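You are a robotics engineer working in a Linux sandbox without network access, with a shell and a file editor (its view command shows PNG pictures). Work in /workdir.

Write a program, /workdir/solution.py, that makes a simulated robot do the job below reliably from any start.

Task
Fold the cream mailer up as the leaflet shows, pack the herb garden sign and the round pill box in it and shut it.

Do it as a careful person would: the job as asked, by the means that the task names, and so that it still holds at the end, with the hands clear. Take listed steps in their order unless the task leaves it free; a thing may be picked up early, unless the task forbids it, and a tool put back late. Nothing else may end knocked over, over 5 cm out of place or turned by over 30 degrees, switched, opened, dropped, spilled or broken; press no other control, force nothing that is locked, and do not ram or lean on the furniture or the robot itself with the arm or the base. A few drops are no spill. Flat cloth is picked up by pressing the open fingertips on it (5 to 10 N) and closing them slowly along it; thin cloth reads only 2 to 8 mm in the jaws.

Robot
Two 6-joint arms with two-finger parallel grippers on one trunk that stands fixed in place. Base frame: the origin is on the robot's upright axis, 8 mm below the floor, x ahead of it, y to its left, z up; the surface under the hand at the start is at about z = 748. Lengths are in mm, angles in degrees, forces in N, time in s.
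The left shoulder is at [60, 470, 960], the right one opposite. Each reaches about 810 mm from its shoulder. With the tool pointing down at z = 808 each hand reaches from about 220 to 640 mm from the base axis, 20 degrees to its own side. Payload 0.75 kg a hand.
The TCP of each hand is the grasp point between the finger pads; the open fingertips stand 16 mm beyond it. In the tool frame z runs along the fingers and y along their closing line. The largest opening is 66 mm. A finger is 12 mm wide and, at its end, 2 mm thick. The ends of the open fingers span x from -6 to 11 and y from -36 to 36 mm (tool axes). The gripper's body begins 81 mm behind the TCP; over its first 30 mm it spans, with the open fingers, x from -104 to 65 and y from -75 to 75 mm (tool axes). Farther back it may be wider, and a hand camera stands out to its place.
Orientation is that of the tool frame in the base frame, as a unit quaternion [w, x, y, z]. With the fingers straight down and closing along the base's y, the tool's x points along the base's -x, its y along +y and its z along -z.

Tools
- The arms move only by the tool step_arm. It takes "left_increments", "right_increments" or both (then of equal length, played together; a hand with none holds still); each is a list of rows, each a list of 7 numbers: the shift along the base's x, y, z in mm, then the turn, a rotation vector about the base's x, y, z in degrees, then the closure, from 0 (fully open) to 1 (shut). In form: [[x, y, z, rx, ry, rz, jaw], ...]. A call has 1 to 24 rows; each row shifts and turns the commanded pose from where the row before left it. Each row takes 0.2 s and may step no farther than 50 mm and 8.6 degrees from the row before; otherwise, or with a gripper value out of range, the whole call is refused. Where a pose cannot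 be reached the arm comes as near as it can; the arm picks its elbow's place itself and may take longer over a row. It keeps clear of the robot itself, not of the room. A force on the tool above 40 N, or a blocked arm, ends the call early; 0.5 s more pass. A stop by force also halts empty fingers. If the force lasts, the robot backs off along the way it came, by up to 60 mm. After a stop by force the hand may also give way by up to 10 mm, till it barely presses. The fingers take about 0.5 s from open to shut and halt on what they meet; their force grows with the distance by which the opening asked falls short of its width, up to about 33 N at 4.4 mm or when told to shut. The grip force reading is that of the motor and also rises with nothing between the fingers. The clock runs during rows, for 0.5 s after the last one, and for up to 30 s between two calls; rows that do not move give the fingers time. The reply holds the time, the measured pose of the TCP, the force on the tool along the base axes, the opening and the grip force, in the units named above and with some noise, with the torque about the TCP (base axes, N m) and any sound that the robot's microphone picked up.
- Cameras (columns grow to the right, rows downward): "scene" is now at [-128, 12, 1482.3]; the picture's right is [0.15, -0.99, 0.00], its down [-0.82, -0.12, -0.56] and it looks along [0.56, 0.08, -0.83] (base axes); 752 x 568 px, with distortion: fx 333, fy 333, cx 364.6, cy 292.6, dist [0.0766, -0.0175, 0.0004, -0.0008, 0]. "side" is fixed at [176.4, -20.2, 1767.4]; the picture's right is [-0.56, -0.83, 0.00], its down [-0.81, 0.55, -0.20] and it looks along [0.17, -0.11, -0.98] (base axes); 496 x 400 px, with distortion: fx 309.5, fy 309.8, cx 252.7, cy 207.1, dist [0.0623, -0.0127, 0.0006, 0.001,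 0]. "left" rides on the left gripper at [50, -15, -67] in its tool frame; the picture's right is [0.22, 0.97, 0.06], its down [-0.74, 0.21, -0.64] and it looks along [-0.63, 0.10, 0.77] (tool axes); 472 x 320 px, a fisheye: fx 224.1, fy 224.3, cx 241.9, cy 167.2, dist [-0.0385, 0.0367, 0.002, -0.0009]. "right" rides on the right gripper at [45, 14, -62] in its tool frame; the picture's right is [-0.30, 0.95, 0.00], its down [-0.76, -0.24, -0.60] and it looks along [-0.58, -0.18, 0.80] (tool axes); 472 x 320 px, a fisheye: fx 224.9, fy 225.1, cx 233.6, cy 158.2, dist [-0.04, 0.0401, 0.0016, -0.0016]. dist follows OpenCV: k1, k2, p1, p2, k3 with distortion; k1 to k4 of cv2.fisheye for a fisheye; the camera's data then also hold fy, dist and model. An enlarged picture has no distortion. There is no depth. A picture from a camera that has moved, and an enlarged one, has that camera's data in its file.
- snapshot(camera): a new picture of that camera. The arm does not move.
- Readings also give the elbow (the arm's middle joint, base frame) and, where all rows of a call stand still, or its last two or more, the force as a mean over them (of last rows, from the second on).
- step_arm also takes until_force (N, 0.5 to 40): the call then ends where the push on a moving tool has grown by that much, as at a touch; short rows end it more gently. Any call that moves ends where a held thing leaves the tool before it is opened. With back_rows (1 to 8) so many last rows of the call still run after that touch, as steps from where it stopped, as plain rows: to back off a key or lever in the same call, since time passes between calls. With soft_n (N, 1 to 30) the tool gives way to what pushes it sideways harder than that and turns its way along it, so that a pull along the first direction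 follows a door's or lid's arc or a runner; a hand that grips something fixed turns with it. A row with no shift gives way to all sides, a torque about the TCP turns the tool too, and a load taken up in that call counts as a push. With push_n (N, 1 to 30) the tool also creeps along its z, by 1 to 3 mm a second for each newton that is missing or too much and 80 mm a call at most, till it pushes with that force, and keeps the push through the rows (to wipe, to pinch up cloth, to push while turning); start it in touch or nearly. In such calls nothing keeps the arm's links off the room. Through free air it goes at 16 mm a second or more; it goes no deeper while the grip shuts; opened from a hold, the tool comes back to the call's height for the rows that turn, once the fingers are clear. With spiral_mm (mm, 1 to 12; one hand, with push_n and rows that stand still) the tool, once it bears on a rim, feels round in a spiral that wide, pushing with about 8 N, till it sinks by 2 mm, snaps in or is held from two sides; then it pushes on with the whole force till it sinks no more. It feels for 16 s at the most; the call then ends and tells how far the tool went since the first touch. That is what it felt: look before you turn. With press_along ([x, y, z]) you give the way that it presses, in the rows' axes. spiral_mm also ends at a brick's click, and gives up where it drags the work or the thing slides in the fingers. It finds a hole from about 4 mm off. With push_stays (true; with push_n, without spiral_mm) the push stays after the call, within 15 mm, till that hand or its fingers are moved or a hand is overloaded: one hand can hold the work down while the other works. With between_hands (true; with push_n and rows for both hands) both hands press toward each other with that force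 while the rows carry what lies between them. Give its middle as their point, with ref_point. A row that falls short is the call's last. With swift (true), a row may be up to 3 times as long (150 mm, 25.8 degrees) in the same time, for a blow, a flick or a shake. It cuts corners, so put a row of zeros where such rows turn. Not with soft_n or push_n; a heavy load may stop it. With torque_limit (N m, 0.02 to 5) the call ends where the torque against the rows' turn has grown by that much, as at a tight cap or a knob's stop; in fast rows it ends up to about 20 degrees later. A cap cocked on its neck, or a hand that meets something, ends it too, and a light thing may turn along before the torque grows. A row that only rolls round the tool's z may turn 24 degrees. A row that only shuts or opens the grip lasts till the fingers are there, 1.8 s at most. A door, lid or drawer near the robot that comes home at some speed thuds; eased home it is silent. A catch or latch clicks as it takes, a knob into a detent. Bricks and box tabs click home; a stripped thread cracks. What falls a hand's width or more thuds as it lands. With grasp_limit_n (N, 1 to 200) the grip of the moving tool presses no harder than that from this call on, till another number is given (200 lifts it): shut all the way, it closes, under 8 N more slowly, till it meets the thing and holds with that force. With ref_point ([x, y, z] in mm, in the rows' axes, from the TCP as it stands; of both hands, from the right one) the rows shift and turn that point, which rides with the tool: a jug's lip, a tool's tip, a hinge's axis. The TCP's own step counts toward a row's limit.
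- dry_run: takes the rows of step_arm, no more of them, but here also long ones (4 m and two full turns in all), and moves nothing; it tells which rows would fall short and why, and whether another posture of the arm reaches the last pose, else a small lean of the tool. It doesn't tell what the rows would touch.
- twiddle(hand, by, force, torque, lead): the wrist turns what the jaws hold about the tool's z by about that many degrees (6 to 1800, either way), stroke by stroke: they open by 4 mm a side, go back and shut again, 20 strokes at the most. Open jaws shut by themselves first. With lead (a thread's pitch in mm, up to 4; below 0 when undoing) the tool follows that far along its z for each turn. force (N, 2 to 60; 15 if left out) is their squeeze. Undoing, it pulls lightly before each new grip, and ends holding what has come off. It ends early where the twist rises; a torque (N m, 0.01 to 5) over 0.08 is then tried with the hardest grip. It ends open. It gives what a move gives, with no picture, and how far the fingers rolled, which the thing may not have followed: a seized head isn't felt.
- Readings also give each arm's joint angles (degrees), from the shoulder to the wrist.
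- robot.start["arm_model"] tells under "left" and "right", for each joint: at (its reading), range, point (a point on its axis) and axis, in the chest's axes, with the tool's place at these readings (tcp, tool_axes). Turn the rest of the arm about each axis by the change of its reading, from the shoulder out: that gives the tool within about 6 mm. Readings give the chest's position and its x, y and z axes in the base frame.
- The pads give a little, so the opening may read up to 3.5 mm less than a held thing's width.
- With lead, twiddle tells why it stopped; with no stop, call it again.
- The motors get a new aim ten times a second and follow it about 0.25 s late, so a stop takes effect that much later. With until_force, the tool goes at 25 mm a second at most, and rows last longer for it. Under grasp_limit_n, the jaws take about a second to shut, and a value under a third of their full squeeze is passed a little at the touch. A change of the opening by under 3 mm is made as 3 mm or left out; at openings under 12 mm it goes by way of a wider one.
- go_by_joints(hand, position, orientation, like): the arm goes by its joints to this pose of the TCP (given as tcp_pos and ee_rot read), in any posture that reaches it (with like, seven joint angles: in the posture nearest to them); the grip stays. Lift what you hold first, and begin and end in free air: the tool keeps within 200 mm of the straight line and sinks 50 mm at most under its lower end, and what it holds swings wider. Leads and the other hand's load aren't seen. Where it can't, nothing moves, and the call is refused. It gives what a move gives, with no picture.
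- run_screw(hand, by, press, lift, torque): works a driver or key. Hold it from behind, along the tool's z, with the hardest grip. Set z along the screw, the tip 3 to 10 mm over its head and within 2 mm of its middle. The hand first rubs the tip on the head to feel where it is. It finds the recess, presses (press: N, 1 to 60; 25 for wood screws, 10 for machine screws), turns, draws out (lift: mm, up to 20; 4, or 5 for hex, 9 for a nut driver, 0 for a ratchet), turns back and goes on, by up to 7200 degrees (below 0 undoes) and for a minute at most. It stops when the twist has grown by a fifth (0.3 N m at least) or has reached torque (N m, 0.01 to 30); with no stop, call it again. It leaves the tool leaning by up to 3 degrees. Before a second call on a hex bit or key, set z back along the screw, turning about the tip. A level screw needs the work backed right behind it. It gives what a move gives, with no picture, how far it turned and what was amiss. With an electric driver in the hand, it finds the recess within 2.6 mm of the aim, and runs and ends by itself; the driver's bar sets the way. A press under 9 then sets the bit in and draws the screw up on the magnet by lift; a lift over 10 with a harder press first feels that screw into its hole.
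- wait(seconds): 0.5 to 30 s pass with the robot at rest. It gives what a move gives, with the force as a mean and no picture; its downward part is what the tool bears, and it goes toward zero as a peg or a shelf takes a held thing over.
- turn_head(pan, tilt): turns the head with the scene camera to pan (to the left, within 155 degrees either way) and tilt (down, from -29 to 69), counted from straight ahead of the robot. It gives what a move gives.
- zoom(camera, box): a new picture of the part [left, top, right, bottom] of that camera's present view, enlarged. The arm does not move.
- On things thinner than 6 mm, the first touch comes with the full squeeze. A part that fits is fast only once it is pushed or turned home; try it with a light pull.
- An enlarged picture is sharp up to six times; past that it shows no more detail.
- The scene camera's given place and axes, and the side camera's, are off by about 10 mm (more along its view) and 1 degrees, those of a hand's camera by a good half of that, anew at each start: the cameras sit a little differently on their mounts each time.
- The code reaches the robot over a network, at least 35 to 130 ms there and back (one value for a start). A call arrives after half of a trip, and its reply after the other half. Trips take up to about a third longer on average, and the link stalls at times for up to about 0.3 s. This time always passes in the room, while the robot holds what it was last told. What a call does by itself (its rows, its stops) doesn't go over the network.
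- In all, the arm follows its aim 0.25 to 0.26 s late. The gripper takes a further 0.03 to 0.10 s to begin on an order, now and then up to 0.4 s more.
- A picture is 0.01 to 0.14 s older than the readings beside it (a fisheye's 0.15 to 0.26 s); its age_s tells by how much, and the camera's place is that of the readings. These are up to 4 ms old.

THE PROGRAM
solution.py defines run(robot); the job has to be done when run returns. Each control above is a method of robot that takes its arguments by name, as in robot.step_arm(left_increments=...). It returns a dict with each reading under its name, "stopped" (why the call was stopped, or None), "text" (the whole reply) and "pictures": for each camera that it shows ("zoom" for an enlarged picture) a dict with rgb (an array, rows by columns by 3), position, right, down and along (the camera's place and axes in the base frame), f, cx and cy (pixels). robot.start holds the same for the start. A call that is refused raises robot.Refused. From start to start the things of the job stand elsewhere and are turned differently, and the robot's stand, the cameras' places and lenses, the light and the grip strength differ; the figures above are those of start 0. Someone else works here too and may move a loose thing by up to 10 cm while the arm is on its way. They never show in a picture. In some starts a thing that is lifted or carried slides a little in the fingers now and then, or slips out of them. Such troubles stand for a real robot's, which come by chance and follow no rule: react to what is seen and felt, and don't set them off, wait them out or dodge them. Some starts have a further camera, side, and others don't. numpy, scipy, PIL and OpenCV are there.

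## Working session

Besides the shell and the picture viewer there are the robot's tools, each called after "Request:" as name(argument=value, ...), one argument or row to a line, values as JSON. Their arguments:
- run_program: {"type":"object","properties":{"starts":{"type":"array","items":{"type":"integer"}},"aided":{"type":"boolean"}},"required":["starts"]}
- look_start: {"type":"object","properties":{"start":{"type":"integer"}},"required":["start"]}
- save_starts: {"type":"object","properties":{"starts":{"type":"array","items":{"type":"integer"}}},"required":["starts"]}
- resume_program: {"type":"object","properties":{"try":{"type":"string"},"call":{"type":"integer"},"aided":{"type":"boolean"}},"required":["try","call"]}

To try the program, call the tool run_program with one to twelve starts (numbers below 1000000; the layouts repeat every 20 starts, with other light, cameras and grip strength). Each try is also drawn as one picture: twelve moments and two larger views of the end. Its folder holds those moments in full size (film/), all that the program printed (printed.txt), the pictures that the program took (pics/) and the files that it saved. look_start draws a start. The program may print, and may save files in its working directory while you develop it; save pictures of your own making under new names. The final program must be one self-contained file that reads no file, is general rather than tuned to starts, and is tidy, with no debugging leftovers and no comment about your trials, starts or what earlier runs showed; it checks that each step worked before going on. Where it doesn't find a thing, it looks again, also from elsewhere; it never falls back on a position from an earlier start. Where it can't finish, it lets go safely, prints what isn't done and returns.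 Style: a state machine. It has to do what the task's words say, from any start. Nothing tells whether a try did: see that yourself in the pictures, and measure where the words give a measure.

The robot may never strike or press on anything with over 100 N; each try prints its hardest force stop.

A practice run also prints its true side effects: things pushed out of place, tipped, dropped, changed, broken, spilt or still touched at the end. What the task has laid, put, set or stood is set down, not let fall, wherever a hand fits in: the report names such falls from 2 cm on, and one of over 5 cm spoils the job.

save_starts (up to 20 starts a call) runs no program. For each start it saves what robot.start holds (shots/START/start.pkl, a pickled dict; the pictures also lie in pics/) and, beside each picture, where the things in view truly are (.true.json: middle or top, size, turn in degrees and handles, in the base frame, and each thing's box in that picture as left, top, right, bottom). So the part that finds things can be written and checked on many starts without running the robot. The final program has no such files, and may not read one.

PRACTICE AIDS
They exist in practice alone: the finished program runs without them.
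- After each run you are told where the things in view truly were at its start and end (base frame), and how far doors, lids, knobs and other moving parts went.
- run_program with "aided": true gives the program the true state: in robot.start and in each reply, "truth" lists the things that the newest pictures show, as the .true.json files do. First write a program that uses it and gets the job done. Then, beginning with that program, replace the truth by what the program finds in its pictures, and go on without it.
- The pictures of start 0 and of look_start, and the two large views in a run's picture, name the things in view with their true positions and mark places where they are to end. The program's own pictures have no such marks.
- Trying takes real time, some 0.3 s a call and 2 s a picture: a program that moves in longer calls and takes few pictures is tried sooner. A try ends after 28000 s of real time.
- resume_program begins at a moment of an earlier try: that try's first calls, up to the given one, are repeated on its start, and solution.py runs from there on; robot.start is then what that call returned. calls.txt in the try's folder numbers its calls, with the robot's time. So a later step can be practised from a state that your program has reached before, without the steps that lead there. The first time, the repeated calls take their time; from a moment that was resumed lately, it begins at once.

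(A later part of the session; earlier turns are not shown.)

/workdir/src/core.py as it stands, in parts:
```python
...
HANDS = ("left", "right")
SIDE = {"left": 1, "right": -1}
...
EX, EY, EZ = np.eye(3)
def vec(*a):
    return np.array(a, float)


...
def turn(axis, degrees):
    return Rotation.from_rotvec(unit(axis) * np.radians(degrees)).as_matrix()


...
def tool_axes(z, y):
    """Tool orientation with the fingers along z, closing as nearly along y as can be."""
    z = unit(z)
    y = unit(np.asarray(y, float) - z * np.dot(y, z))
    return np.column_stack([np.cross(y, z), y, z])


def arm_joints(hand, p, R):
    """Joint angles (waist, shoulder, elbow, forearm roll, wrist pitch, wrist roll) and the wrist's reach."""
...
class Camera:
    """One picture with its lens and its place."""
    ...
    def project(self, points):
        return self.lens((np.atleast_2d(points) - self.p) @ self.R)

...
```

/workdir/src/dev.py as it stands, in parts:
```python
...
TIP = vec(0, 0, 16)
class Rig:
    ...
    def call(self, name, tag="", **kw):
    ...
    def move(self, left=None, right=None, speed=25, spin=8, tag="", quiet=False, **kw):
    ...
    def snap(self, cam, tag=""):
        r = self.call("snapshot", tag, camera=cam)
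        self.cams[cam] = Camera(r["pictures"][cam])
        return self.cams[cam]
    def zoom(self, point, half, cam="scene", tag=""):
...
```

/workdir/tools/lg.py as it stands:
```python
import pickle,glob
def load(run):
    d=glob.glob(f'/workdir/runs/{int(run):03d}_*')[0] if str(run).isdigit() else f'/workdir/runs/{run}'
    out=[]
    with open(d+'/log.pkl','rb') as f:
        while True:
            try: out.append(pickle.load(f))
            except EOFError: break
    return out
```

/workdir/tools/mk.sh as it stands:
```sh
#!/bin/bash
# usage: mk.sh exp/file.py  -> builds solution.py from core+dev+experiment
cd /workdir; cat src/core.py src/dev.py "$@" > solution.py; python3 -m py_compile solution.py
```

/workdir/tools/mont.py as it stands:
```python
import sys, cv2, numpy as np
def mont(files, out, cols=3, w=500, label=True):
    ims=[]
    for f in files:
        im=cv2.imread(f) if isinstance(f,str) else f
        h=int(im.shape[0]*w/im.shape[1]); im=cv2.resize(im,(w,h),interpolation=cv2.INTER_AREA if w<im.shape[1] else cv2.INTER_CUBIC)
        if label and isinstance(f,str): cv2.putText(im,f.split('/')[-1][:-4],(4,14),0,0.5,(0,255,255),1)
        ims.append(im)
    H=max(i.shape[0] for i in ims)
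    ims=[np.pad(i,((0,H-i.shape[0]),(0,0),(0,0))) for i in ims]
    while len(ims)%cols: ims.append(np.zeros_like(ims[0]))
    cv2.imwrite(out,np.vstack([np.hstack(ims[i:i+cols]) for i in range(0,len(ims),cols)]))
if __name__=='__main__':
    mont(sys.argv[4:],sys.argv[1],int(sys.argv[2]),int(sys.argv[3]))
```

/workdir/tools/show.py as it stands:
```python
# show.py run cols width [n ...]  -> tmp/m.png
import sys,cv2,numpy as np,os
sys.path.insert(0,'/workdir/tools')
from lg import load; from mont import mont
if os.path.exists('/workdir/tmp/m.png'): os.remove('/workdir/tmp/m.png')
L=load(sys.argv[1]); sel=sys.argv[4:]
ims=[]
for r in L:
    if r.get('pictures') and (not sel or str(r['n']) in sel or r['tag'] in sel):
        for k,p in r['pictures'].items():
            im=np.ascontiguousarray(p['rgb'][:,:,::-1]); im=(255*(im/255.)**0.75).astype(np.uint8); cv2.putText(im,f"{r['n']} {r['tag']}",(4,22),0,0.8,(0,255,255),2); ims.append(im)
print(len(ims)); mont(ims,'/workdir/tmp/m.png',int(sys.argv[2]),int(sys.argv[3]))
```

View /workdir/tmp/m.png

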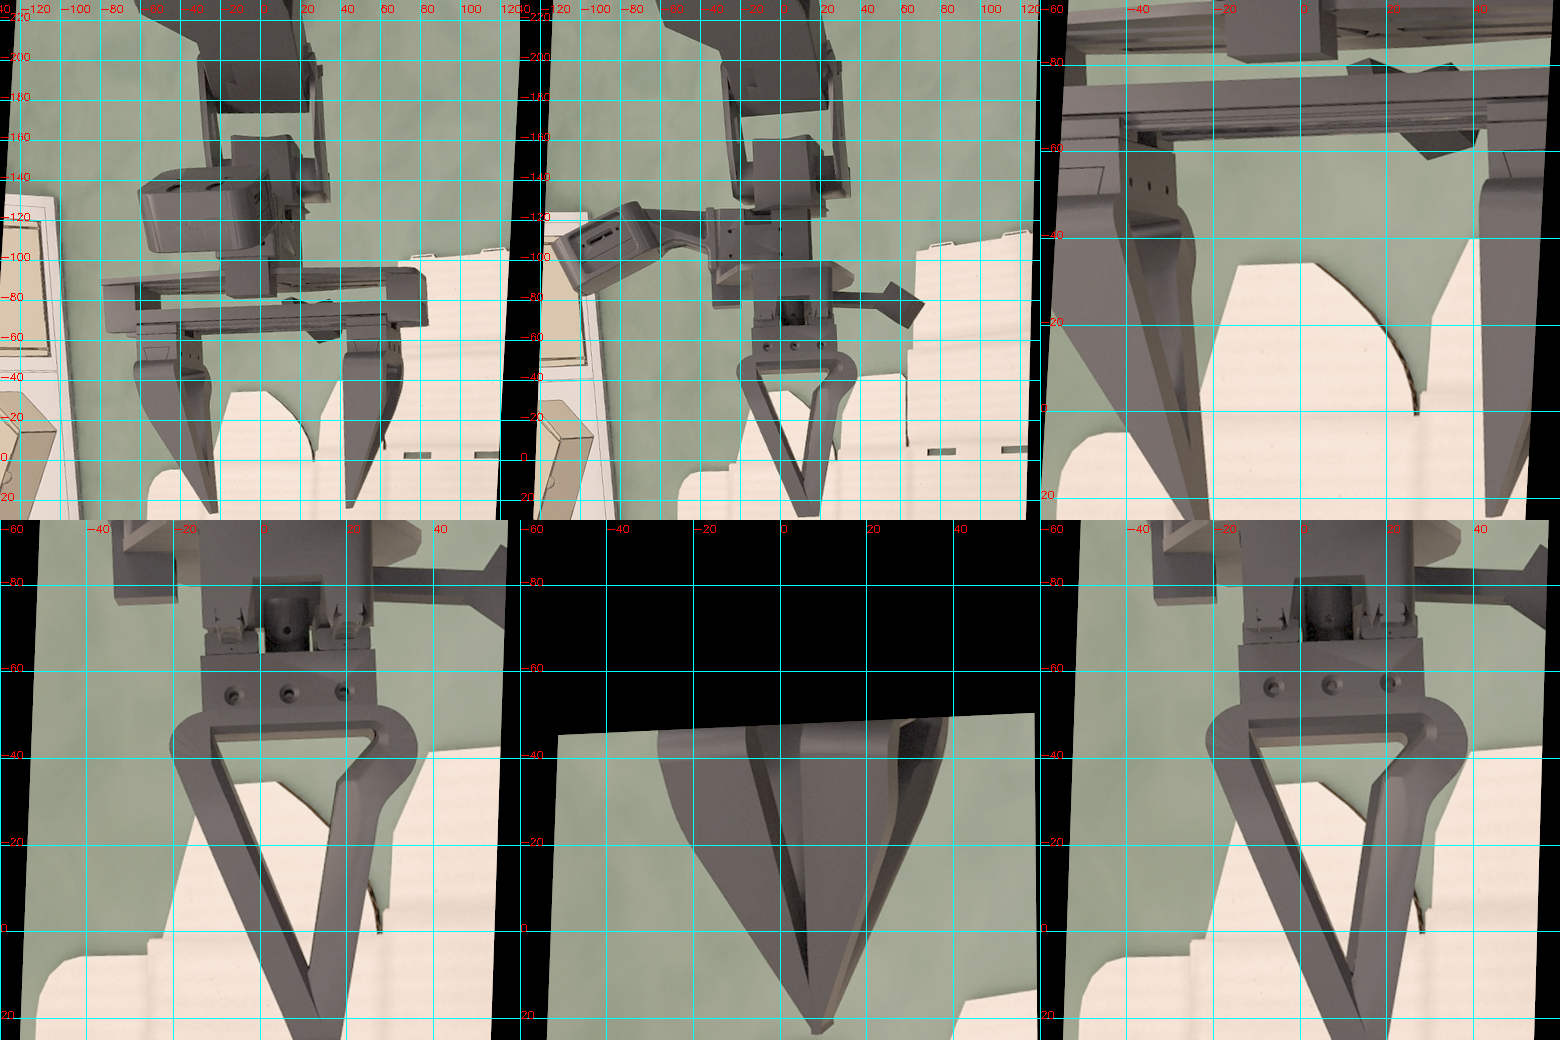

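```bash
cd /workdir
cat > tmp/g.py <<'E'
import sys; sys.path[:0]=['/workdir/tools','/workdir/src']
from core import *; from lg import load; from mont import mont
L={r['n']:r for r in load(4)}
c=Camera(L[2]['pictures']['zoom']); C=vec(364,24,748); M=turn(EZ,-1)
S=3
xs=np.arange(290,-130,-1/S); ys=np.arange(240,-240,-1/S); Y,X=np.meshgrid(ys,xs)
P=C+np.c_[X.ravel(),Y.ravel(),0*X.ravel()]@M.T
uv=c.project(P).astype(np.float32).reshape(*X.shape,2)
im=cv2.remap(c.rgb[:,:,::-1].copy(),uv,None,cv2.INTER_CUBIC)
cv2.imwrite('tmp/m.png',im)
E
python3 tmp/g.py
```

```text
(no output)
```

View /workdir/tmp/m.png

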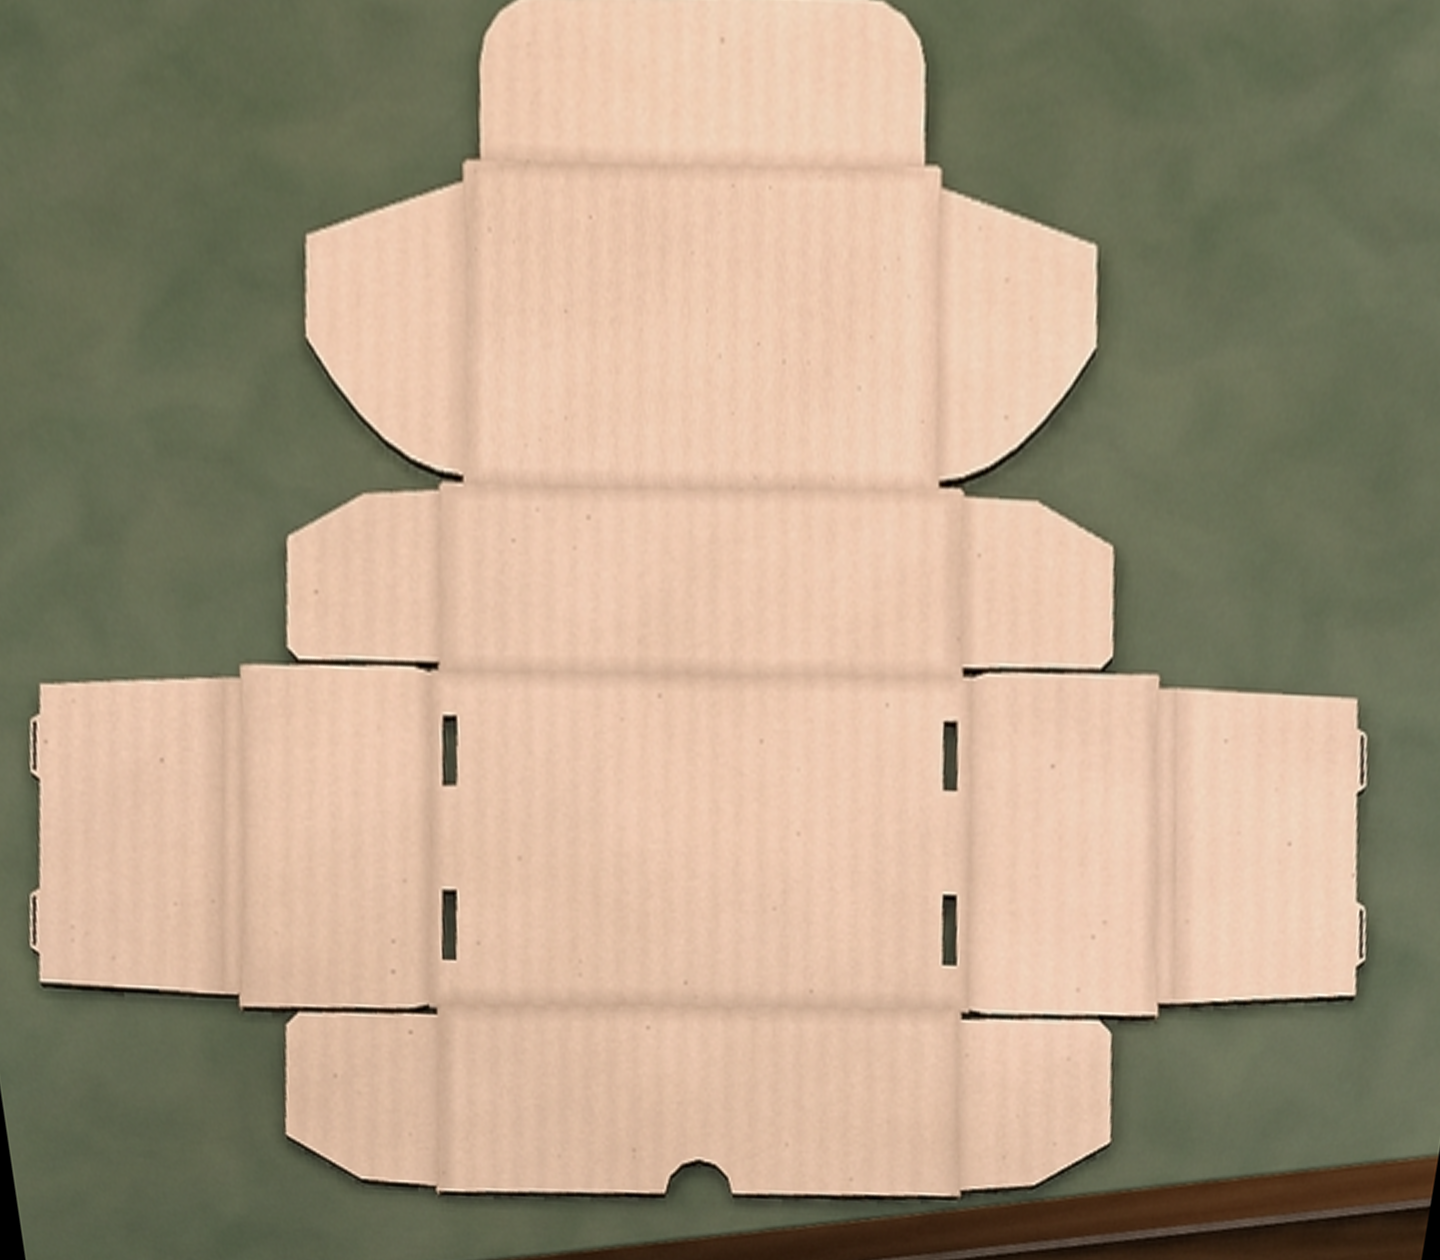

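```bash
cd /workdir; cat > tmp/g2.py <<'E'
import cv2,numpy as np
np.set_printoptions(precision=1,suppress=True)
im=cv2.imread('tmp/m.png')
src=np.array([(464,159),(941,166),(440,483),(963,490),(437,1191),(960,1196)],float)
dst=np.array([(220,77.2),(220,-77.2),(115,85),(115,-85),(-115,85),(-115,-85)],float)
H,_=cv2.findHomography(src,dst)
f=lambda p:cv2.perspectiveTransform(np.array(p,float).reshape(-1,1,2),H).reshape(-1,2)
print(f(src))
m=(im[:,:,2]>165).astype(np.uint8)
cs,_=cv2.findContours(m,cv2.RETR_CCOMP,cv2.CHAIN_APPROX_NONE)
for c in cs:
    if cv2.contourArea(c)>600:
        a=cv2.approxPolyDP(c,2.0,True); print(len(a),f(a).round(1).tolist())
E
python3 tmp/g2.py
```

```text
[[ 220.    77.3]
 [ 220.   -77.3]
 [ 115.    84.8]
 [ 115.   -84.9]
 [-115.    85.1]
 [-115.   -85. ]]
117 [[36.2, 217.1], [21.3, 217.1], [17.5, 213.8], [-17.5, 213.8], [-20.2, 217.0], [-36.4, 217.0], [-39.3, 213.7], [-48.0, 213.4], [-51.3, 149.4], [-55.5, 148.7], [-55.2, 94.3], [-53.9, 88.2], [-55.4, 84.9], [-57.7, 85.6], [-57.2, 130.0], [-61.5, 134.2], [-96.6, 134.1], [-111.0, 109.4], [-112.7, 85.4], [-114.7, 85.1], [-114.6, 11.7], [-109.1, 9.7], [-105.1, 5.9], [-103.4, 0.0], [-105.3, -5.5], [-109.8, -9.8], [-114.4, -10.8], [-114.7, -84.7], [-112.7, -85.0], [-110.8, -109.2], [-96.2, -133.9], [-61.3, -133.7], [-57.1, -129.4], [-57.6, -85.4], [-54.6, -85.1], [-53.9, -88.7], [-55.2, -93.6], [-55.3, -148.7], [-51.0, -149.3], [-48.1, -212.1], [-47.4, -213.7], [-38.6, -213.6], [-36.2, -216.6], [-20.6, -216.8], [-17.0, -213.5], [17.6, -213.3], [20.6, -216.5], [36.5, -216.8], [39.4, -213.5], [48.6, -213.4], [51.2, -164.7], [51.1, -149.7], [51.7, -148.8], [54.6, -149.1], [55.9, -147.8], [55.6, -93.0], [53.9, -88.5], [54.5, -84.9], [57.1, -84.5], [57.8, -85.5], [57.6, -129.5], [61.9, -133.7], [97.7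, -133.2], [111.7, -109.3], [112.7, -85.6], [115.3, -83.9], [115.2, -79.1], [116.2, -76.8], [118.4, -77.4], [119.5, -85.2], [122.9, -93.0], [129.2, -102.1], [138.4, -111.2], [151.2, -120.9], [162.3, -128.0], [194.8, -127.8], [213.2, -77.3], [219.0, -76.9], [220.6, -71.7], [253.3, -71.6], [260.4, -70.2], [267.8, -65.7], [273.5, -57.5], [271.6, 60.7], [268.7, 65.2], [260.5, 70.7], [254.7, 72.0], [220.7, 71.8], [219.7, 72.5], [219.7, 76.4], [218.4, 77.7], [213.2, 77.6], [194.7, 128.3], [162.0, 128.2], [138.6, 112.0], [129.0, 102.6], [122.0, 91.9], [119.5, 86.1], [118.0, 77.7], [115.8, 77.0], [115.3, 84.1], [112.7, 85.4], [111.4, 109.4], [97.8, 133.3], [96.5, 134.2], [61.5, 134.1], [57.7, 130.6], [57.6, 85.6], [56.6, 84.6], [54.7, 84.9], [53.7, 88.8], [55.5, 95.0], [55.5, 147.4], [54.9, 149.3], [51.0, 149.6], [48.2, 213.9], [38.9, 213.9]]
5 [[-16.2, -79.4], [-17.2, -83.6], [-40.0, -83.0], [-39.4, -78.5], [-17.9, -78.4]]
4 [[-16.4, 83.4], [-17.0, 78.9], [-39.8, 79.5], [-39.2, 84.0]]
5 [[40.1, -79.1], [40.2, -83.0], [39.2, -83.6], [17.0, -83.1], [17.6, -78.5]]
5 [[40.1, 83.6], [39.5, 79.1], [17.8, 79.0], [16.8, 80.0], [17.4, 84.2]]
```

```bash
cd /workdir; cat > exp/e2.py <<'E'

def run(robot):
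    g=Rig(robot)
    D=tool_axes(-EZ,EY)
    g.move(left=[([330,400,1000],D,0)],right=[([330,-400,1000],D,0)],speed=40)
    c=np.array(g.T['cream mailer']['centre']); M=turn(EZ,g.T['cream mailer']['yaw']+90)
    g.zoom(c+M@vec(70,0,0),200,tag='all')
    rng=np.random.default_rng(1)
    for h in HANDS:
        s=SIDE[h]
        for i in range(14):
            while True:
                tip=c+vec(rng.uniform(-50,130),s*rng.uniform(-20,170),rng.uniform(40,130))
                az=-s*rng.uniform(30,100); tilt=rng.uniform(0,50)
                R=turn(turn(EZ,az)@EY,-tilt)@turn(EZ,-s*rng.uniform(-20,130))@D
                p=tip-R@TIP
                q,reach=arm_joints(h,p,R)
                if reach<585 and q[4]>25: break
            r=g.move(**{h:[(p,R,0)]},speed=35,tag='pose')
            print('   ',q,g.last[h+'_joint angles'])
            g.snap(h,'cal')
            if i%4==0:
                for d in [(0,0,-8),(0,0,8),(8,0,0),(-8,0,0),(0,8,0),(0,-8,0)]:
                    g.move(**{h:[(g.cmd[h][0]+d,R,0)]},speed=4,tag='step')
                    g.snap(h,'step')
        g.move(**{h:[(None,None,1)]}); g.snap(h,'shut')
        g.move(**{h:[([330,400*s,1000],D,0)]},speed=40)
E
tools/mk.sh exp/e2.py
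```

```text
(no output)
```

Request:
run_program(
  starts=[6,16,3],
  aided=true,
)

```text
start 6: the program ran to its end; ended at 129 s after 160 calls; force stops 0; side effects: none; picture: runs/005_start6/film.png
truly, at the start (base frame, mm): cream mailer middle [364.0, 24.0, 747.0], turned -91.0 degrees; herb garden sign middle [541.0, -395.0, 753.0], turned -17.0 degrees; cream mailer inside top [368.0, 24.0, 748.0], turned -91.0 degrees; round pill box middle [308.0, 338.0, 753.0], turned 50.0 degrees; cream mailer left wall top middle [366.0, 177.0, 747.0], turned to 0.0 degrees (shut 90.0, open 0.0); cream mailer left outer wall middle [366.0, 143.0, 747.0], turned to -0.0 degrees (shut 90.0, open 0.0); cream mailer left inner wall middle [367.0, 210.0, 747.0], turned to 0.0 degrees (shut 90.0, open 0.0); cream mailer left back ear middle [449.0, 131.0, 747.0], turned to 0.0 degrees (shut 90.0, open 0.0); cream mailer left front ear middle [283.0, 134.0, 747.0], turned to -0.0 degrees (shut 90.0, open 0.0); cream mailer left lid wing middle [533.0, 121.0, 747.0], turned to 0.0 degrees (shut 90.0, open 0.0); cream mailer back wall middle [449.0, 23.0, 747.0], turned to -0.0 degrees (shut 90.0, open 0.0); cream mailer front wall middle [280.0, 25.0, 747.0], turned to 0.0 degrees (shut 90.0, open 0.0); cream mailer lid middle [532.0, 21.0, 747.0], turned to -0.0 degrees (shut 90.0, open 0.0); cream mailer right front ear middle [279.0, -84.0, 747.0], turned to -0.0 degrees (shut 90.0, open 0.0); cream mailer right outer wall middle [362.0, -95.0, 747.0], turned to -0.0 degrees (shut 90.0, open 0.0); cream mailer right wall top middle [362.0, -129.0, 747.0], turned to 0.0 degrees (shut 90.0, open 0.0)
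truly, at the end (base frame, mm): cream mailer middle [364.0, 24.0, 747.0], turned -91.0 degrees; herb garden sign middle [541.0, -395.0, 753.0], turned -17.0 degrees; cream mailer inside top [368.0, 24.0, 748.0], turned -91.0 degrees; round pill box middle [308.0, 338.0, 753.0], turned 50.0 degrees; cream mailer left inner wall middle [367.0, 210.0, 747.0], turned to 0.0 degrees (shut 90.0, open 0.0); cream mailer left wall top middle [366.0, 177.0, 747.0], turned to 0.0 degrees (shut 90.0, open 0.0); cream mailer right inner wall middle [361.0, -162.0, 747.0], turned to 0.0 degrees (shut 90.0, open 0.0); cream mailer left outer wall middle [366.0, 143.0, 747.0], turned to -0.0 degrees (shut 90.0, open 0.0); cream mailer left front ear middle [283.0, 134.0, 747.0], turned to -0.0 degrees (shut 90.0, open 0.0); cream mailer right wall top middle [362.0, -129.0, 747.0], turned to 0.0 degrees (shut 90.0, open 0.0); cream mailer left back ear middle [449.0, 131.0, 747.0], turned to 0.0 degrees (shut 90.0, open 0.0); cream mailer right outer wall middle [362.0, -95.0, 747.0], turned to -0.0 degrees (shut 90.0, open 0.0); cream mailer right front ear middle [279.0, -84.0, 747.0], turned to -0.0 degrees (shut 90.0, open 0.0); cream mailer right back ear middle [446.0, -86.0, 747.0], turned to 0.0 degrees (shut 90.0, open 0.0); cream mailer left lid wing middle [533.0, 121.0, 747.0], turned to 0.0 degrees (shut 90.0, open 0.0); cream mailer front wall middle [280.0, 25.0, 747.0], turned to 0.0 degrees (shut 90.0, open 0.0)
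truly, parts that move: cream mailer left wall top turns from 90 (shut) to 0 (open) degrees: 0 at the start, 0 to 0 on the way, 0 at the end; cream mailer left outer wall turns from 90 (shut) to 0 (open) degrees: -0 at the start, -0 to -0 on the way, -0 at the end; cream mailer left inner wall turns from 90 (shut) to 0 (open) degrees: 0 at the start, 0 to 0 on the way, 0 at the end; cream mailer left back ear turns from 90 (shut) to 0 (open) degrees: 0 at the start, 0 to 0 on the way, 0 at the end; cream mailer left front ear turns from 90 (shut) to 0 (open) degrees: -0 at the start, -0 to -0 on the way, -0 at the end; cream mailer left lid wing turns from 90 (shut) to 0 (open) degrees: 0 at the start, 0 to 0 on the way, 0 at the end; cream mailer back wall turns from 90 (shut) to 0 (open) degrees: -0 at the start, -0 to -0 on the way, -0 at the end; cream mailer front wall turns from 90 (shut) to 0 (open) degrees: 0 at the start, 0 to 0 on the way, 0 at the end
.0, 72.7, 36.3, 38.1, -58.4]
122 pose r cmd [ 376.8 -105.   804.5] err [-0.1 -3.9 -5.9] [-0.1  1.5  0.6] F [ 3.2  2.8 -1.7] w 66.0
    [ 47.2  28.9 102.8   8.8  30.5 -11.2] [46.3, 29.8, 0.0, 102.6, 11.4, 31.3, -14.7]
124 step r cmd [ 376.8 -105.   796.5] err [ 1.5 -2.7  2.3] [0.6 0.8 0.3] F [0.7 0.8 0.1] w 66.0
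126 step r cmd [ 376.8 -105.   804.5] err [-1.  -4.6 -6.7] [0.1 1.5 0.4] F [ 1.7  1.1 -2.3] w 66.0
128 step r cmd [ 384.8 -105.   804.5] err [-5.9 -5.7 -4.8] [-0.1  1.7  0.4] F [-1.6 -2.1 -0.5] w 66.0
130 step r cmd [ 376.8 -105.   804.5] err [ 0.5 -6.1 -6.3] [-0.   1.6  0.4] F [ 3.6  2.4 -2. ] w 66.0
132 step r cmd [376.8 -97.  804.5] err [-2.8 -8.8 -4.6] [-0.2  1.6  0.4] F [-1.1 -1.8 -0.4] w 66.0
134 step r cmd [ 376.8 -105.   804.5] err [-2.  -3.  -5.8] [-0.1  1.7  0.5] F [ 3.   3.1 -0.7] w 66.0
136 pose r cmd [ 326.8 -146.   849.9] err [-0.3 -1.5 -3.8] [-0.2  1.5  0.6] F [ 2.9  2.  -1.8] w 66.0
    [ 42.4  14.3 119.4  35.4  30.9 -57.6] [41.7, 15.3, 0.0, 118.7, 36.2, 32.5, -58.9]
138 pose r cmd [319.3   6.4 863.6] err [-1.2 -7.3 -4.1] [-1.2  2.2 -0.4] F [-2.1 -4.1  0.4] w 66.0
    [ 61.   38.   71.2   1.4  63.1 -62.4] [60.2, 38.3, 0.0, 71.2, 2.8, 64.9, -63.2]
140 pose r cmd [341.1 -56.7 815.5] err [-2.9 -3.3 -7.7] [-0.5  0.2  0.8] F [ 3.3  3.3 -2. ] w 66.0
    [53.3 32.3 92.7  9.1 43.  47.2] [53.3, 32.8, 0.0, 93.5, 9.4, 42.4, 46.0]
142 pose r cmd [319.9   5.1 819. ] err [ 0.7 -7.2 -2.8] [-1.4  2.  -0.4] F [-1.9 -2.8 -0.2] w 66.0
    [ 60.3  34.3  90.3   5.1  33.1 -67. ] [59.4, 34.6, 0.0, 89.8, 6.8, 35.6, -68.5]
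144 step r cmd [319.9   5.1 811. ] err [ 1.4 -4.9  0.1] [-1.   1.7 -0.2] F [-0.7 -0.2  1.5] w 66.0
146 step r cmd [319.9   5.1 819. ] err [-0.4 -7.5 -9.3] [-1.6  2.3 -0.2] F [-0.7 -1.7 -1.5] w 66.0
148 step r cmd [327.9   5.1 819. ] err [-3.2 -4.3 -2.8] [-1.3  2.1  0.4] F [-2.  -4.   0.8] w 66.0
150 step r cmd [319.9   5.1 819. ] err [ 2.8 -2.7 -3.1] [-1.2  2.1  0.4] F [1.4 2.  0.5] w 66.0
152 step r cmd [319.9  13.1 819. ] err [-0.3 -6.9 -3.1] [-1.4  2.2  0.4] F [-2.  -3.6  0.7] w 66.0
154 step r cmd [319.9   5.1 819. ] err [-2.4 -2.5 -8. ] [-1.7  2.4  0.4] F [ 1.8  3.6 -0.7] w 66.0
156 pose r cmd [ 485.6 -119.   858.4] err [-1.5  1.2 -1.3] [ 0.  -0.1 -0.1] F [1.4 0.8 0.1] w 66.0
    [25.8 36.  89.1 60.5 48.6  2.7] [26.1, 36.1, 0.0, 89.3, 60.8, 48.2, 2.4]
158  r cmd [ 485.6 -119.   858.4] err [-0.6  1.6 -0.7] [ 0.2  0.1 -0.5] F [ 0.   0.1 -0.2] w 0.0
160  r cmd [ 330. -400. 1000.] err [2.8 4.  3.1] [ 1.4  0.1 -0.5] F [3.6 0.8 1.4] w 65.5

start 16: the program ran to its end; ended at 123 s after 160 calls; force stops 0; side effects: none; picture: runs/005_start16/film.png
truly, at the start (base frame, mm): cream mailer middle [374.0, 13.0, 750.0], turned -116.0 degrees; herb garden sign middle [459.0, -272.0, 757.0], turned -152.0 degrees; cream mailer inside top [377.0, 11.0, 752.0], turned -116.0 degrees; round pill box middle [418.0, 285.0, 758.0], turned 3.0 degrees; cream mailer left front ear middle [345.0, 147.0, 750.0], turned to -0.0 degrees (shut 90.0, open 0.0); cream mailer right wall top middle [308.0, -125.0, 750.0], turned to 0.0 degrees (shut 90.0, open 0.0); cream mailer front wall middle [298.0, 49.0, 750.0], turned to 0.0 degrees (shut 90.0, open 0.0); cream mailer right outer wall middle [322.0, -95.0, 750.0], turned to -0.0 degrees (shut 90.0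, open 0.0); cream mailer right inner wall middle [293.0, -155.0, 750.0], turned to 0.0 degrees (shut 90.0, open 0.0); cream mailer left outer wall middle [425.0, 120.0, 750.0], turned to -0.0 degrees (shut 90.0, open 0.0); cream mailer right back ear middle [402.0, -121.0, 750.0], turned to 0.0 degrees (shut 90.0, open 0.0); cream mailer left wall top middle [439.0, 151.0, 750.0], turned to 0.0 degrees (shut 90.0, open 0.0); cream mailer left inner wall middle [454.0, 181.0, 750.0], turned to 0.0 degrees (shut 90.0, open 0.0); cream mailer right front ear middle [252.0, -50.0, 750.0], turned to -0.0 degrees (shut 90.0, open 0.0); cream mailer right lid wing middle [482.0, -149.0, 750.0], turned to 0.0 degrees (shut 90.0, open 0.0); cream mailer left back ear middle [495.0, 75.0, 750.0], turned to 0.0 degrees (shut 90.0, open 0.0)
truly, at the end (base frame, mm): cream mailer middle [374.0, 13.0, 750.0], turned -116.0 degrees; herb garden sign middle [459.0, -272.0, 757.0], turned -152.0 degrees; cream mailer inside top [377.0, 11.0, 752.0], turned -116.0 degrees; round pill box middle [418.0, 285.0, 758.0], turned 3.0 degrees; cream mailer right inner wall middle [293.0, -155.0, 750.0], turned to 0.0 degrees (shut 90.0, open 0.0); cream mailer left front ear middle [345.0, 147.0, 750.0], turned to -0.0 degrees (shut 90.0, open 0.0); cream mailer left inner wall middle [454.0, 181.0, 750.0], turned to 0.0 degrees (shut 90.0, open 0.0); cream mailer left wall top middle [439.0, 151.0, 750.0], turned to 0.0 degrees (shut 90.0, open 0.0); cream mailer right wall top middle [308.0, -125.0, 750.0], turned to 0.0 degrees (shut 90.0, open 0.0); cream mailer right back ear middle [402.0, -121.0, 750.0], turned to 0.0 degrees (shut 90.0, open 0.0); cream mailer right lid wing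 middle [482.0, -149.0, 750.0], turned to 0.0 degrees (shut 90.0, open 0.0); cream mailer left outer wall middle [425.0, 120.0, 750.0], turned to -0.0 degrees (shut 90.0, open 0.0); cream mailer right outer wall middle [322.0, -95.0, 750.0], turned to -0.0 degrees (shut 90.0, open 0.0); cream mailer front wall middle [298.0, 49.0, 750.0], turned to 0.0 degrees (shut 90.0, open 0.0); cream mailer right front ear middle [252.0, -50.0, 750.0], turned to -0.0 degrees (shut 90.0, open 0.0); cream mailer left back ear middle [495.0, 75.0, 750.0], turned to 0.0 degrees (shut 90.0, open 0.0)
truly, parts that move: cream mailer left front ear turns from 90 (shut) to 0 (open) degrees: -0 at the start, -0 to -0 on the way, -0 at the end; cream mailer right wall top turns from 90 (shut) to 0 (open) degrees: 0 at the start, 0 to 0 on the way, 0 at the end; cream mailer front wall turns from 90 (shut) to 0 (open) degrees: 0 at the start, 0 to 0 on the way, 0 at the end; cream mailer right outer wall turns from 90 (shut) to 0 (open) degrees: -0 at the start, -0 to -0 on the way, -0 at the end; cream mailer right inner wall turns from 90 (shut) to 0 (open) degrees: 0 at the start, 0 to 0 on the way, 0 at the end; cream mailer left outer wall turns from 90 (shut) to 0 (open) degrees: -0 at the start, -0 to -0 on the way, -0 at the end; cream mailer right back ear turns from 90 (shut) to 0 (open) degrees: 0 at the start, 0 to 0 on the way, 0 at the end; cream mailer left wall top turns from 90 (shut) to 0 (open) degrees: 0 at the start, 0 to 0 on the way, 0 at the end
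, 89.9, 18.8, 45.1, -87.8]
122 pose r cmd [ 433.2 -103.   852. ] err [-4.3 -2.2 -9.6] [-1.1  3.   0.5] F [ 4.1  4.  -0.7] w 66.0
    [ 43.5  29.1  91.5   4.3  39.8 -80.5] [43.1, 30.7, 0.0, 90.3, 6.3, 42.6, -82.4]
124 step r cmd [ 433.2 -103.   844. ] err [-1.2 -1.1 -1. ] [-0.8  2.2  0.5] F [1.9 1.4 0.9] w 66.0
126 step r cmd [ 433.2 -103.   852. ] err [-4.3 -3.5 -9.9] [-1.4  2.9  0.5] F [-0.8 -1.  -1.5] w 66.0
128 step r cmd [ 441.2 -103.   852. ] err [-6.  -1.7 -2.6] [-1.1  2.5  0.3] F [-2.9 -3.7  0.2] w 66.0
130 step r cmd [ 433.2 -103.   852. ] err [ 1.4 -2.3 -4.5] [-1.   2.5  0.3] F [2.4 1.4 0.1] w 66.0
132 step r cmd [433.2 -95.  852. ] err [-0.2 -6.3 -2.5] [-0.9  2.4  0.2] F [-2.9 -2.9 -0.4] w 66.0
134 step r cmd [ 433.2 -103.   852. ] err [-1.5  0.5 -4.7] [-1.   2.6  0.3] F [2.1 2.  0.1] w 66.0
136 pose r cmd [458.7 -51.4 824.8] err [-1.9 -2.6 -3.4] [0.1 0.9 0.4] F [-4.1 -5.2  0.2] w 66.0
    [46.2 55.6 45.1  0.6 78.8 20.5] [45.9, 55.5, 0.0, 46.1, 1.3, 78.5, 19.7]
138 pose r cmd [500.7 -26.7 878.6] err [ -1.6  -0.2 -17.9] [-0.7  2.2  0.5] F [ 4.9  4.8 -0.8] w 66.0
    [ 38.6  40.   73.6  36.7  37.1 -60. ] [38.3, 42.5, 0.0, 72.2, 37.3, 38.8, -60.3]
140 pose r cmd [ 386.8 -116.   807.5] err [ 1.4 -2.9 -8.3] [0.1 1.6 0.3] F [ 3.5  2.5 -1.7] w 66.0
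    [ 45.2  28.4 103.    9.9  31.  -14.1] [44.2, 29.8, 0.0, 102.5, 12.6, 31.6, -17.2]
142 pose r cmd [ 336.8 -157.   852.9] err [-0.9 -0.1 -4.1] [0.2 1.5 0.5] F [ 2.2  2.4 -1.7] w 66.0
    [ 40.   13.9 119.2  35.5  32.3 -59.7] [39.5, 15.0, 0.0, 118.6, 36.7, 33.6, -61.1]
144 step r cmd [ 336.8 -157.   844.9] err [-0.6  1.8  4.7] [0.8 1.1 0.5] F [0.  1.1 1.7] w 66.0
146 step r cmd [ 336.8 -157.   852.9] err [-2.8 -1.  -4.5] [0.1 1.9 0.7] F [ 0.4  0.9 -2.6] w 66.0
148 step r cmd [ 344.8 -157.   852.9] err [-5.1 -1.2 -0.3] [0.4 1.7 0.7] F [-1.7 -2.1  0.3] w 66.0
150 step r cmd [ 336.8 -157.   852.9] err [ 2.4 -2.3 -2.3] [0.2 1.6 0.3] F [ 2.3  1.4 -1.7] w 66.0
152 step r cmd [ 336.8 -149.   852.9] err [-1.1 -4.9 -1.4] [0.3 1.7 0.2] F [-1.9 -1.6 -0.6] w 66.0
154 step r cmd [ 336.8 -157.   852.9] err [-0.8  2.2 -1.6] [0.4 1.7 0.5] F [ 2.8  2.9 -0.5] w 66.0
156 pose r cmd [329.3  -4.6 866.6] err [-0.6 -4.2 -3.6] [-0.8  2.3 -0.4] F [-2.3 -4.5 -0.1] w 66.0
    [ 59.4  36.8  72.6   1.6  62.8 -64. ] [58.7, 37.6, 0.0, 71.8, 3.3, 64.7, -64.8]
158  r cmd [329.3  -4.6 866.6] err [ 1.2 -3.  -3.4] [-1.   1.9 -0.2] F [-0.9 -3.   1. ] w 0.0
160  r cmd [ 330. -400. 1000.] err [0.3 4.5 0.8] [0.6 0.2 0.7] F [ 1.7 -0.5  0. ] w 65.5

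start 3: the program ran to its end; ended at 130 s after 160 calls; force stops 0; side effects: none; picture: runs/005_start3/film.png
truly, at the start (base frame, mm): cream mailer middle [374.0, 68.0, 744.0], turned -78.0 degrees; herb garden sign middle [464.0, -240.0, 751.0], turned -119.0 degrees; cream mailer inside top [378.0, 69.0, 745.0], turned -78.0 degrees; round pill box middle [532.0, 322.0, 751.0], turned 115.0 degrees; cream mailer right front ear middle [316.0, -56.0, 744.0], turned to -0.0 degrees (shut 90.0, open 0.0); cream mailer right inner wall middle [413.0, -114.0, 744.0], turned to 0.0 degrees (shut 90.0, open 0.0); cream mailer right wall top middle [406.0, -82.0, 744.0], turned to 0.0 degrees (shut 90.0, open 0.0); cream mailer right outer wall middle [399.0, -49.0, 744.0], turned to -0.0 degrees (shut 90.0, open 0.0); cream mailer left inner wall middle [335.0, 250.0, 744.0], turned to 0.0 degrees (shut 90.0, open 0.0); cream mailer left back ear middle [433.0, 191.0, 744.0], turned to 0.0 degrees (shut 90.0, open 0.0); cream mailer front wall middle [292.0, 50.0, 744.0], turned to 0.0 degrees (shut 90.0, open 0.0); cream mailer right back ear middle [478.0, -21.0, 744.0], turned to 0.0 degrees (shut 90.0, open 0.0); cream mailer left wall top middle [342.0, 217.0, 744.0], turned to 0.0 degrees (shut 90.0, open 0.0); cream mailer left outer wall middle [349.0, 184.0, 744.0], turned to -0.0 degrees (shut 90.0, open 0.0); cream mailer left lid wing middle [518.0, 200.0, 744.0], turned to 0.0 degrees (shut 90.0, open 0.0); cream mailer back wall middle [457.0, 85.0, 744.0], turned to -0.0 degrees (shut 90.0, open 0.0)
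truly, at the end (base frame, mm): cream mailer middle [374.0, 68.0, 744.0], turned -78.0 degrees; herb garden sign middle [464.0, -240.0, 751.0], turned -119.0 degrees; cream mailer inside top [378.0, 69.0, 745.0], turned -78.0 degrees; round pill box middle [532.0, 322.0, 751.0], turned 115.0 degrees; cream mailer left inner wall middle [335.0, 250.0, 744.0], turned to 0.0 degrees (shut 90.0, open 0.0); cream mailer left wall top middle [342.0, 217.0, 744.0], turned to 0.0 degrees (shut 90.0, open 0.0); cream mailer left outer wall middle [349.0, 184.0, 744.0], turned to -0.0 degrees (shut 90.0, open 0.0); cream mailer left back ear middle [433.0, 191.0, 744.0], turned to 0.0 degrees (shut 90.0, open 0.0); cream mailer left front ear middle [270.0, 157.0, 744.0], turned to -0.0 degrees (shut 90.0, open 0.0); cream mailer left lid wing middle [518.0, 200.0, 744.0], turned to 0.0 degrees (shut 90.0, open 0.0); cream mailer right inner wall middle [413.0, -114.0, 744.0], turned to 0.0 degrees (shut 90.0, open 0.0); cream mailer right wall top middle [406.0, -82.0, 744.0], turned to 0.0 degrees (shut 90.0, open 0.0); cream mailer back wall middle [457.0, 85.0, 744.0], turned to -0.0 degrees (shut 90.0, open 0.0); cream mailer right front ear middle [316.0, -56.0, 744.0], turned to -0.0 degrees (shut 90.0, open 0.0); cream mailer front wall middle [292.0, 50.0, 744.0], turned to 0.0 degrees (shut 90.0, open 0.0); cream mailer right outer wall middle [399.0, -49.0, 744.0], turned to -0.0 degrees (shut 90.0, open 0.0)
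truly, parts that move: cream mailer right front ear turns from 90 (shut) to 0 (open) degrees: -0 at the start, -0 to -0 on the way, -0 at the end; cream mailer right inner wall turns from 90 (shut) to 0 (open) degrees: 0 at the start, 0 to 0 on the way, 0 at the end; cream mailer right wall top turns from 90 (shut) to 0 (open) degrees: 0 at the start, 0 to 0 on the way, 0 at the end; cream mailer right outer wall turns from 90 (shut) to 0 (open) degrees: -0 at the start, -0 to -0 on the way, -0 at the end; cream mailer left inner wall turns from 90 (shut) to 0 (open) degrees: 0 at the start, 0 to 0 on the way, 0 at the end; cream mailer left back ear turns from 90 (shut) to 0 (open) degrees: 0 at the start, 0 to 0 on the way, 0 at the end; cream mailer front wall turns from 90 (shut) to 0 (open) degrees: 0 at the start, 0 to 0 on the way, 0 at the end; cream mailer right back ear turns from 90 (shut) to 0 (open) degrees: 0 at the start, 0 to 0 on the way, 0 at the end
, 47.3, -76.0]
122 pose r cmd [500.7  28.3 872.6] err [-5.6 -3.7 -8. ] [-0.7  1.8  1.5] F [-3.5 -4.3  0.4] w 66.0
    [ 43.   48.2  59.4  29.6  39.9 -48.9] [42.7, 48.7, 0.0, 59.5, 30.9, 41.9, -50.6]
124 step r cmd [500.7  28.3 864.6] err [-4.1 -2.5 -5.8] [-0.4  2.   0.8] F [-3.3 -2.   0.3] w 66.0
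126 step r cmd [500.7  28.3 872.6] err [ -3.8  -2.1 -10.2] [-0.5  2.1  1. ] F [-4.1 -3.3 -0.3] w 66.0
128 step r cmd [508.7  28.3 872.6] err [-4.4 -1.  -7.2] [-0.3  1.9  1.1] F [-5.  -3.1  0.8] w 66.0
130 step r cmd [500.7  28.3 872.6] err [  2.   -4.1 -16.6] [-0.7  2.3  0.4] F [ 4.1  4.4 -1.1] w 66.0
132 step r cmd [500.7  36.3 872.6] err [ -0.8  -6.2 -10.7] [-0.6  2.   0.6] F [-4.4 -2.8  0. ] w 66.0
134 step r cmd [500.7  28.3 872.6] err [ -4.2  -0.1 -17.8] [-0.9  2.5  1.1] F [ 4.8  4.3 -0.4] w 66.0
136 pose r cmd [386.8 -61.  801.5] err [-2.5 -3.8 -9.7] [-0.   1.6  0.4] F [ 2.3  3.  -1.1] w 66.0
    [50.  35.  92.   6.2 34.9 -6.1] [49.4, 36.0, 0.0, 92.3, 8.8, 34.9, -8.9]
138 pose r cmd [ 336.8 -102.   846.9] err [-0.9 -1.  -5.6] [-0.3  1.5  0.2] F [ 1.4  2.9 -1.8] w 66.0
    [ 46.2  20.1 110.5  31.3  31.8 -49.8] [45.7, 21.2, 0.0, 110.0, 32.6, 33.1, -51.2]
140 pose r cmd [329.3  50.4 860.6] err [-1.  -4.7 -4.2] [-0.9  2.5 -0.4] F [-3.3 -5.5 -0.5] w 66.0
    [ 62.3  48.3  52.4   1.1  71.4 -60.8] [61.6, 49.2, 0.0, 51.6, 2.8, 73.4, -61.4]
142 pose r cmd [351.1 -12.7 812.5] err [ -3.8  -1.4 -11.9] [-0.9  0.1  0.7] F [ 2.7  3.4 -2.5] w 66.0
    [55.4 39.5 79.9  7.7 48.3 50.8] [55.7, 40.6, 0.0, 80.3, 7.5, 47.7, 50.5]
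144 step r cmd [351.1 -12.7 804.5] err [-2.4 -0.5 -5.1] [-0.2 -0.3  0.4] F [1.1 2.4 0. ] w 66.0
146 step r cmd [351.1 -12.7 812.5] err [ -4.2  -4.  -13.7] [-1.1  0.4  0.5] F [ 1.   2.3 -2.4] w 66.0
148 step r cmd [359.1 -12.7 812.5] err [-5.3 -5.  -9.7] [-0.9  0.3 -0.1] F [-2.  -2.5 -0.6] w 66.0
150 step r cmd [351.1 -12.7 812.5] err [  1.   -3.8 -10.9] [-0.7  0.2  0. ] F [ 2.4  3.5 -2.2] w 66.0
152 step r cmd [351.1  -4.7 812.5] err [-0.9 -5.5 -5.4] [-0.5 -0.  -0. ] F [-1.5 -3.   0. ] w 66.0
154 step r cmd [351.1 -12.7 812.5] err [ -3.2  -1.3 -10.9] [-1.   0.3 -0.1] F [ 2.4  3.7 -1. ] w 66.0
156 pose r cmd [329.9  49.1 816. ] err [ 0.7 -6.  -4.1] [-1.3  2.3 -0.5] F [-2.4 -4.7  1.5] w 66.0
    [ 61.8  41.9  76.5   3.5  39.2 -64.1] [60.9, 42.6, 0.0, 75.6, 5.4, 41.9, -65.3]
158  r cmd [329.9  49.1 816. ] err [ 0.8 -5.2 -4.7] [-1.5  2.3 -0.1] F [-3.  -4.4  0.1] w 0.0
160  r cmd [ 330. -400. 1000.] err [-2.1  1.5 -3. ] [0.6 1.  0.5] F [ 0.1 -0.2 -2.2] w 66.0
```

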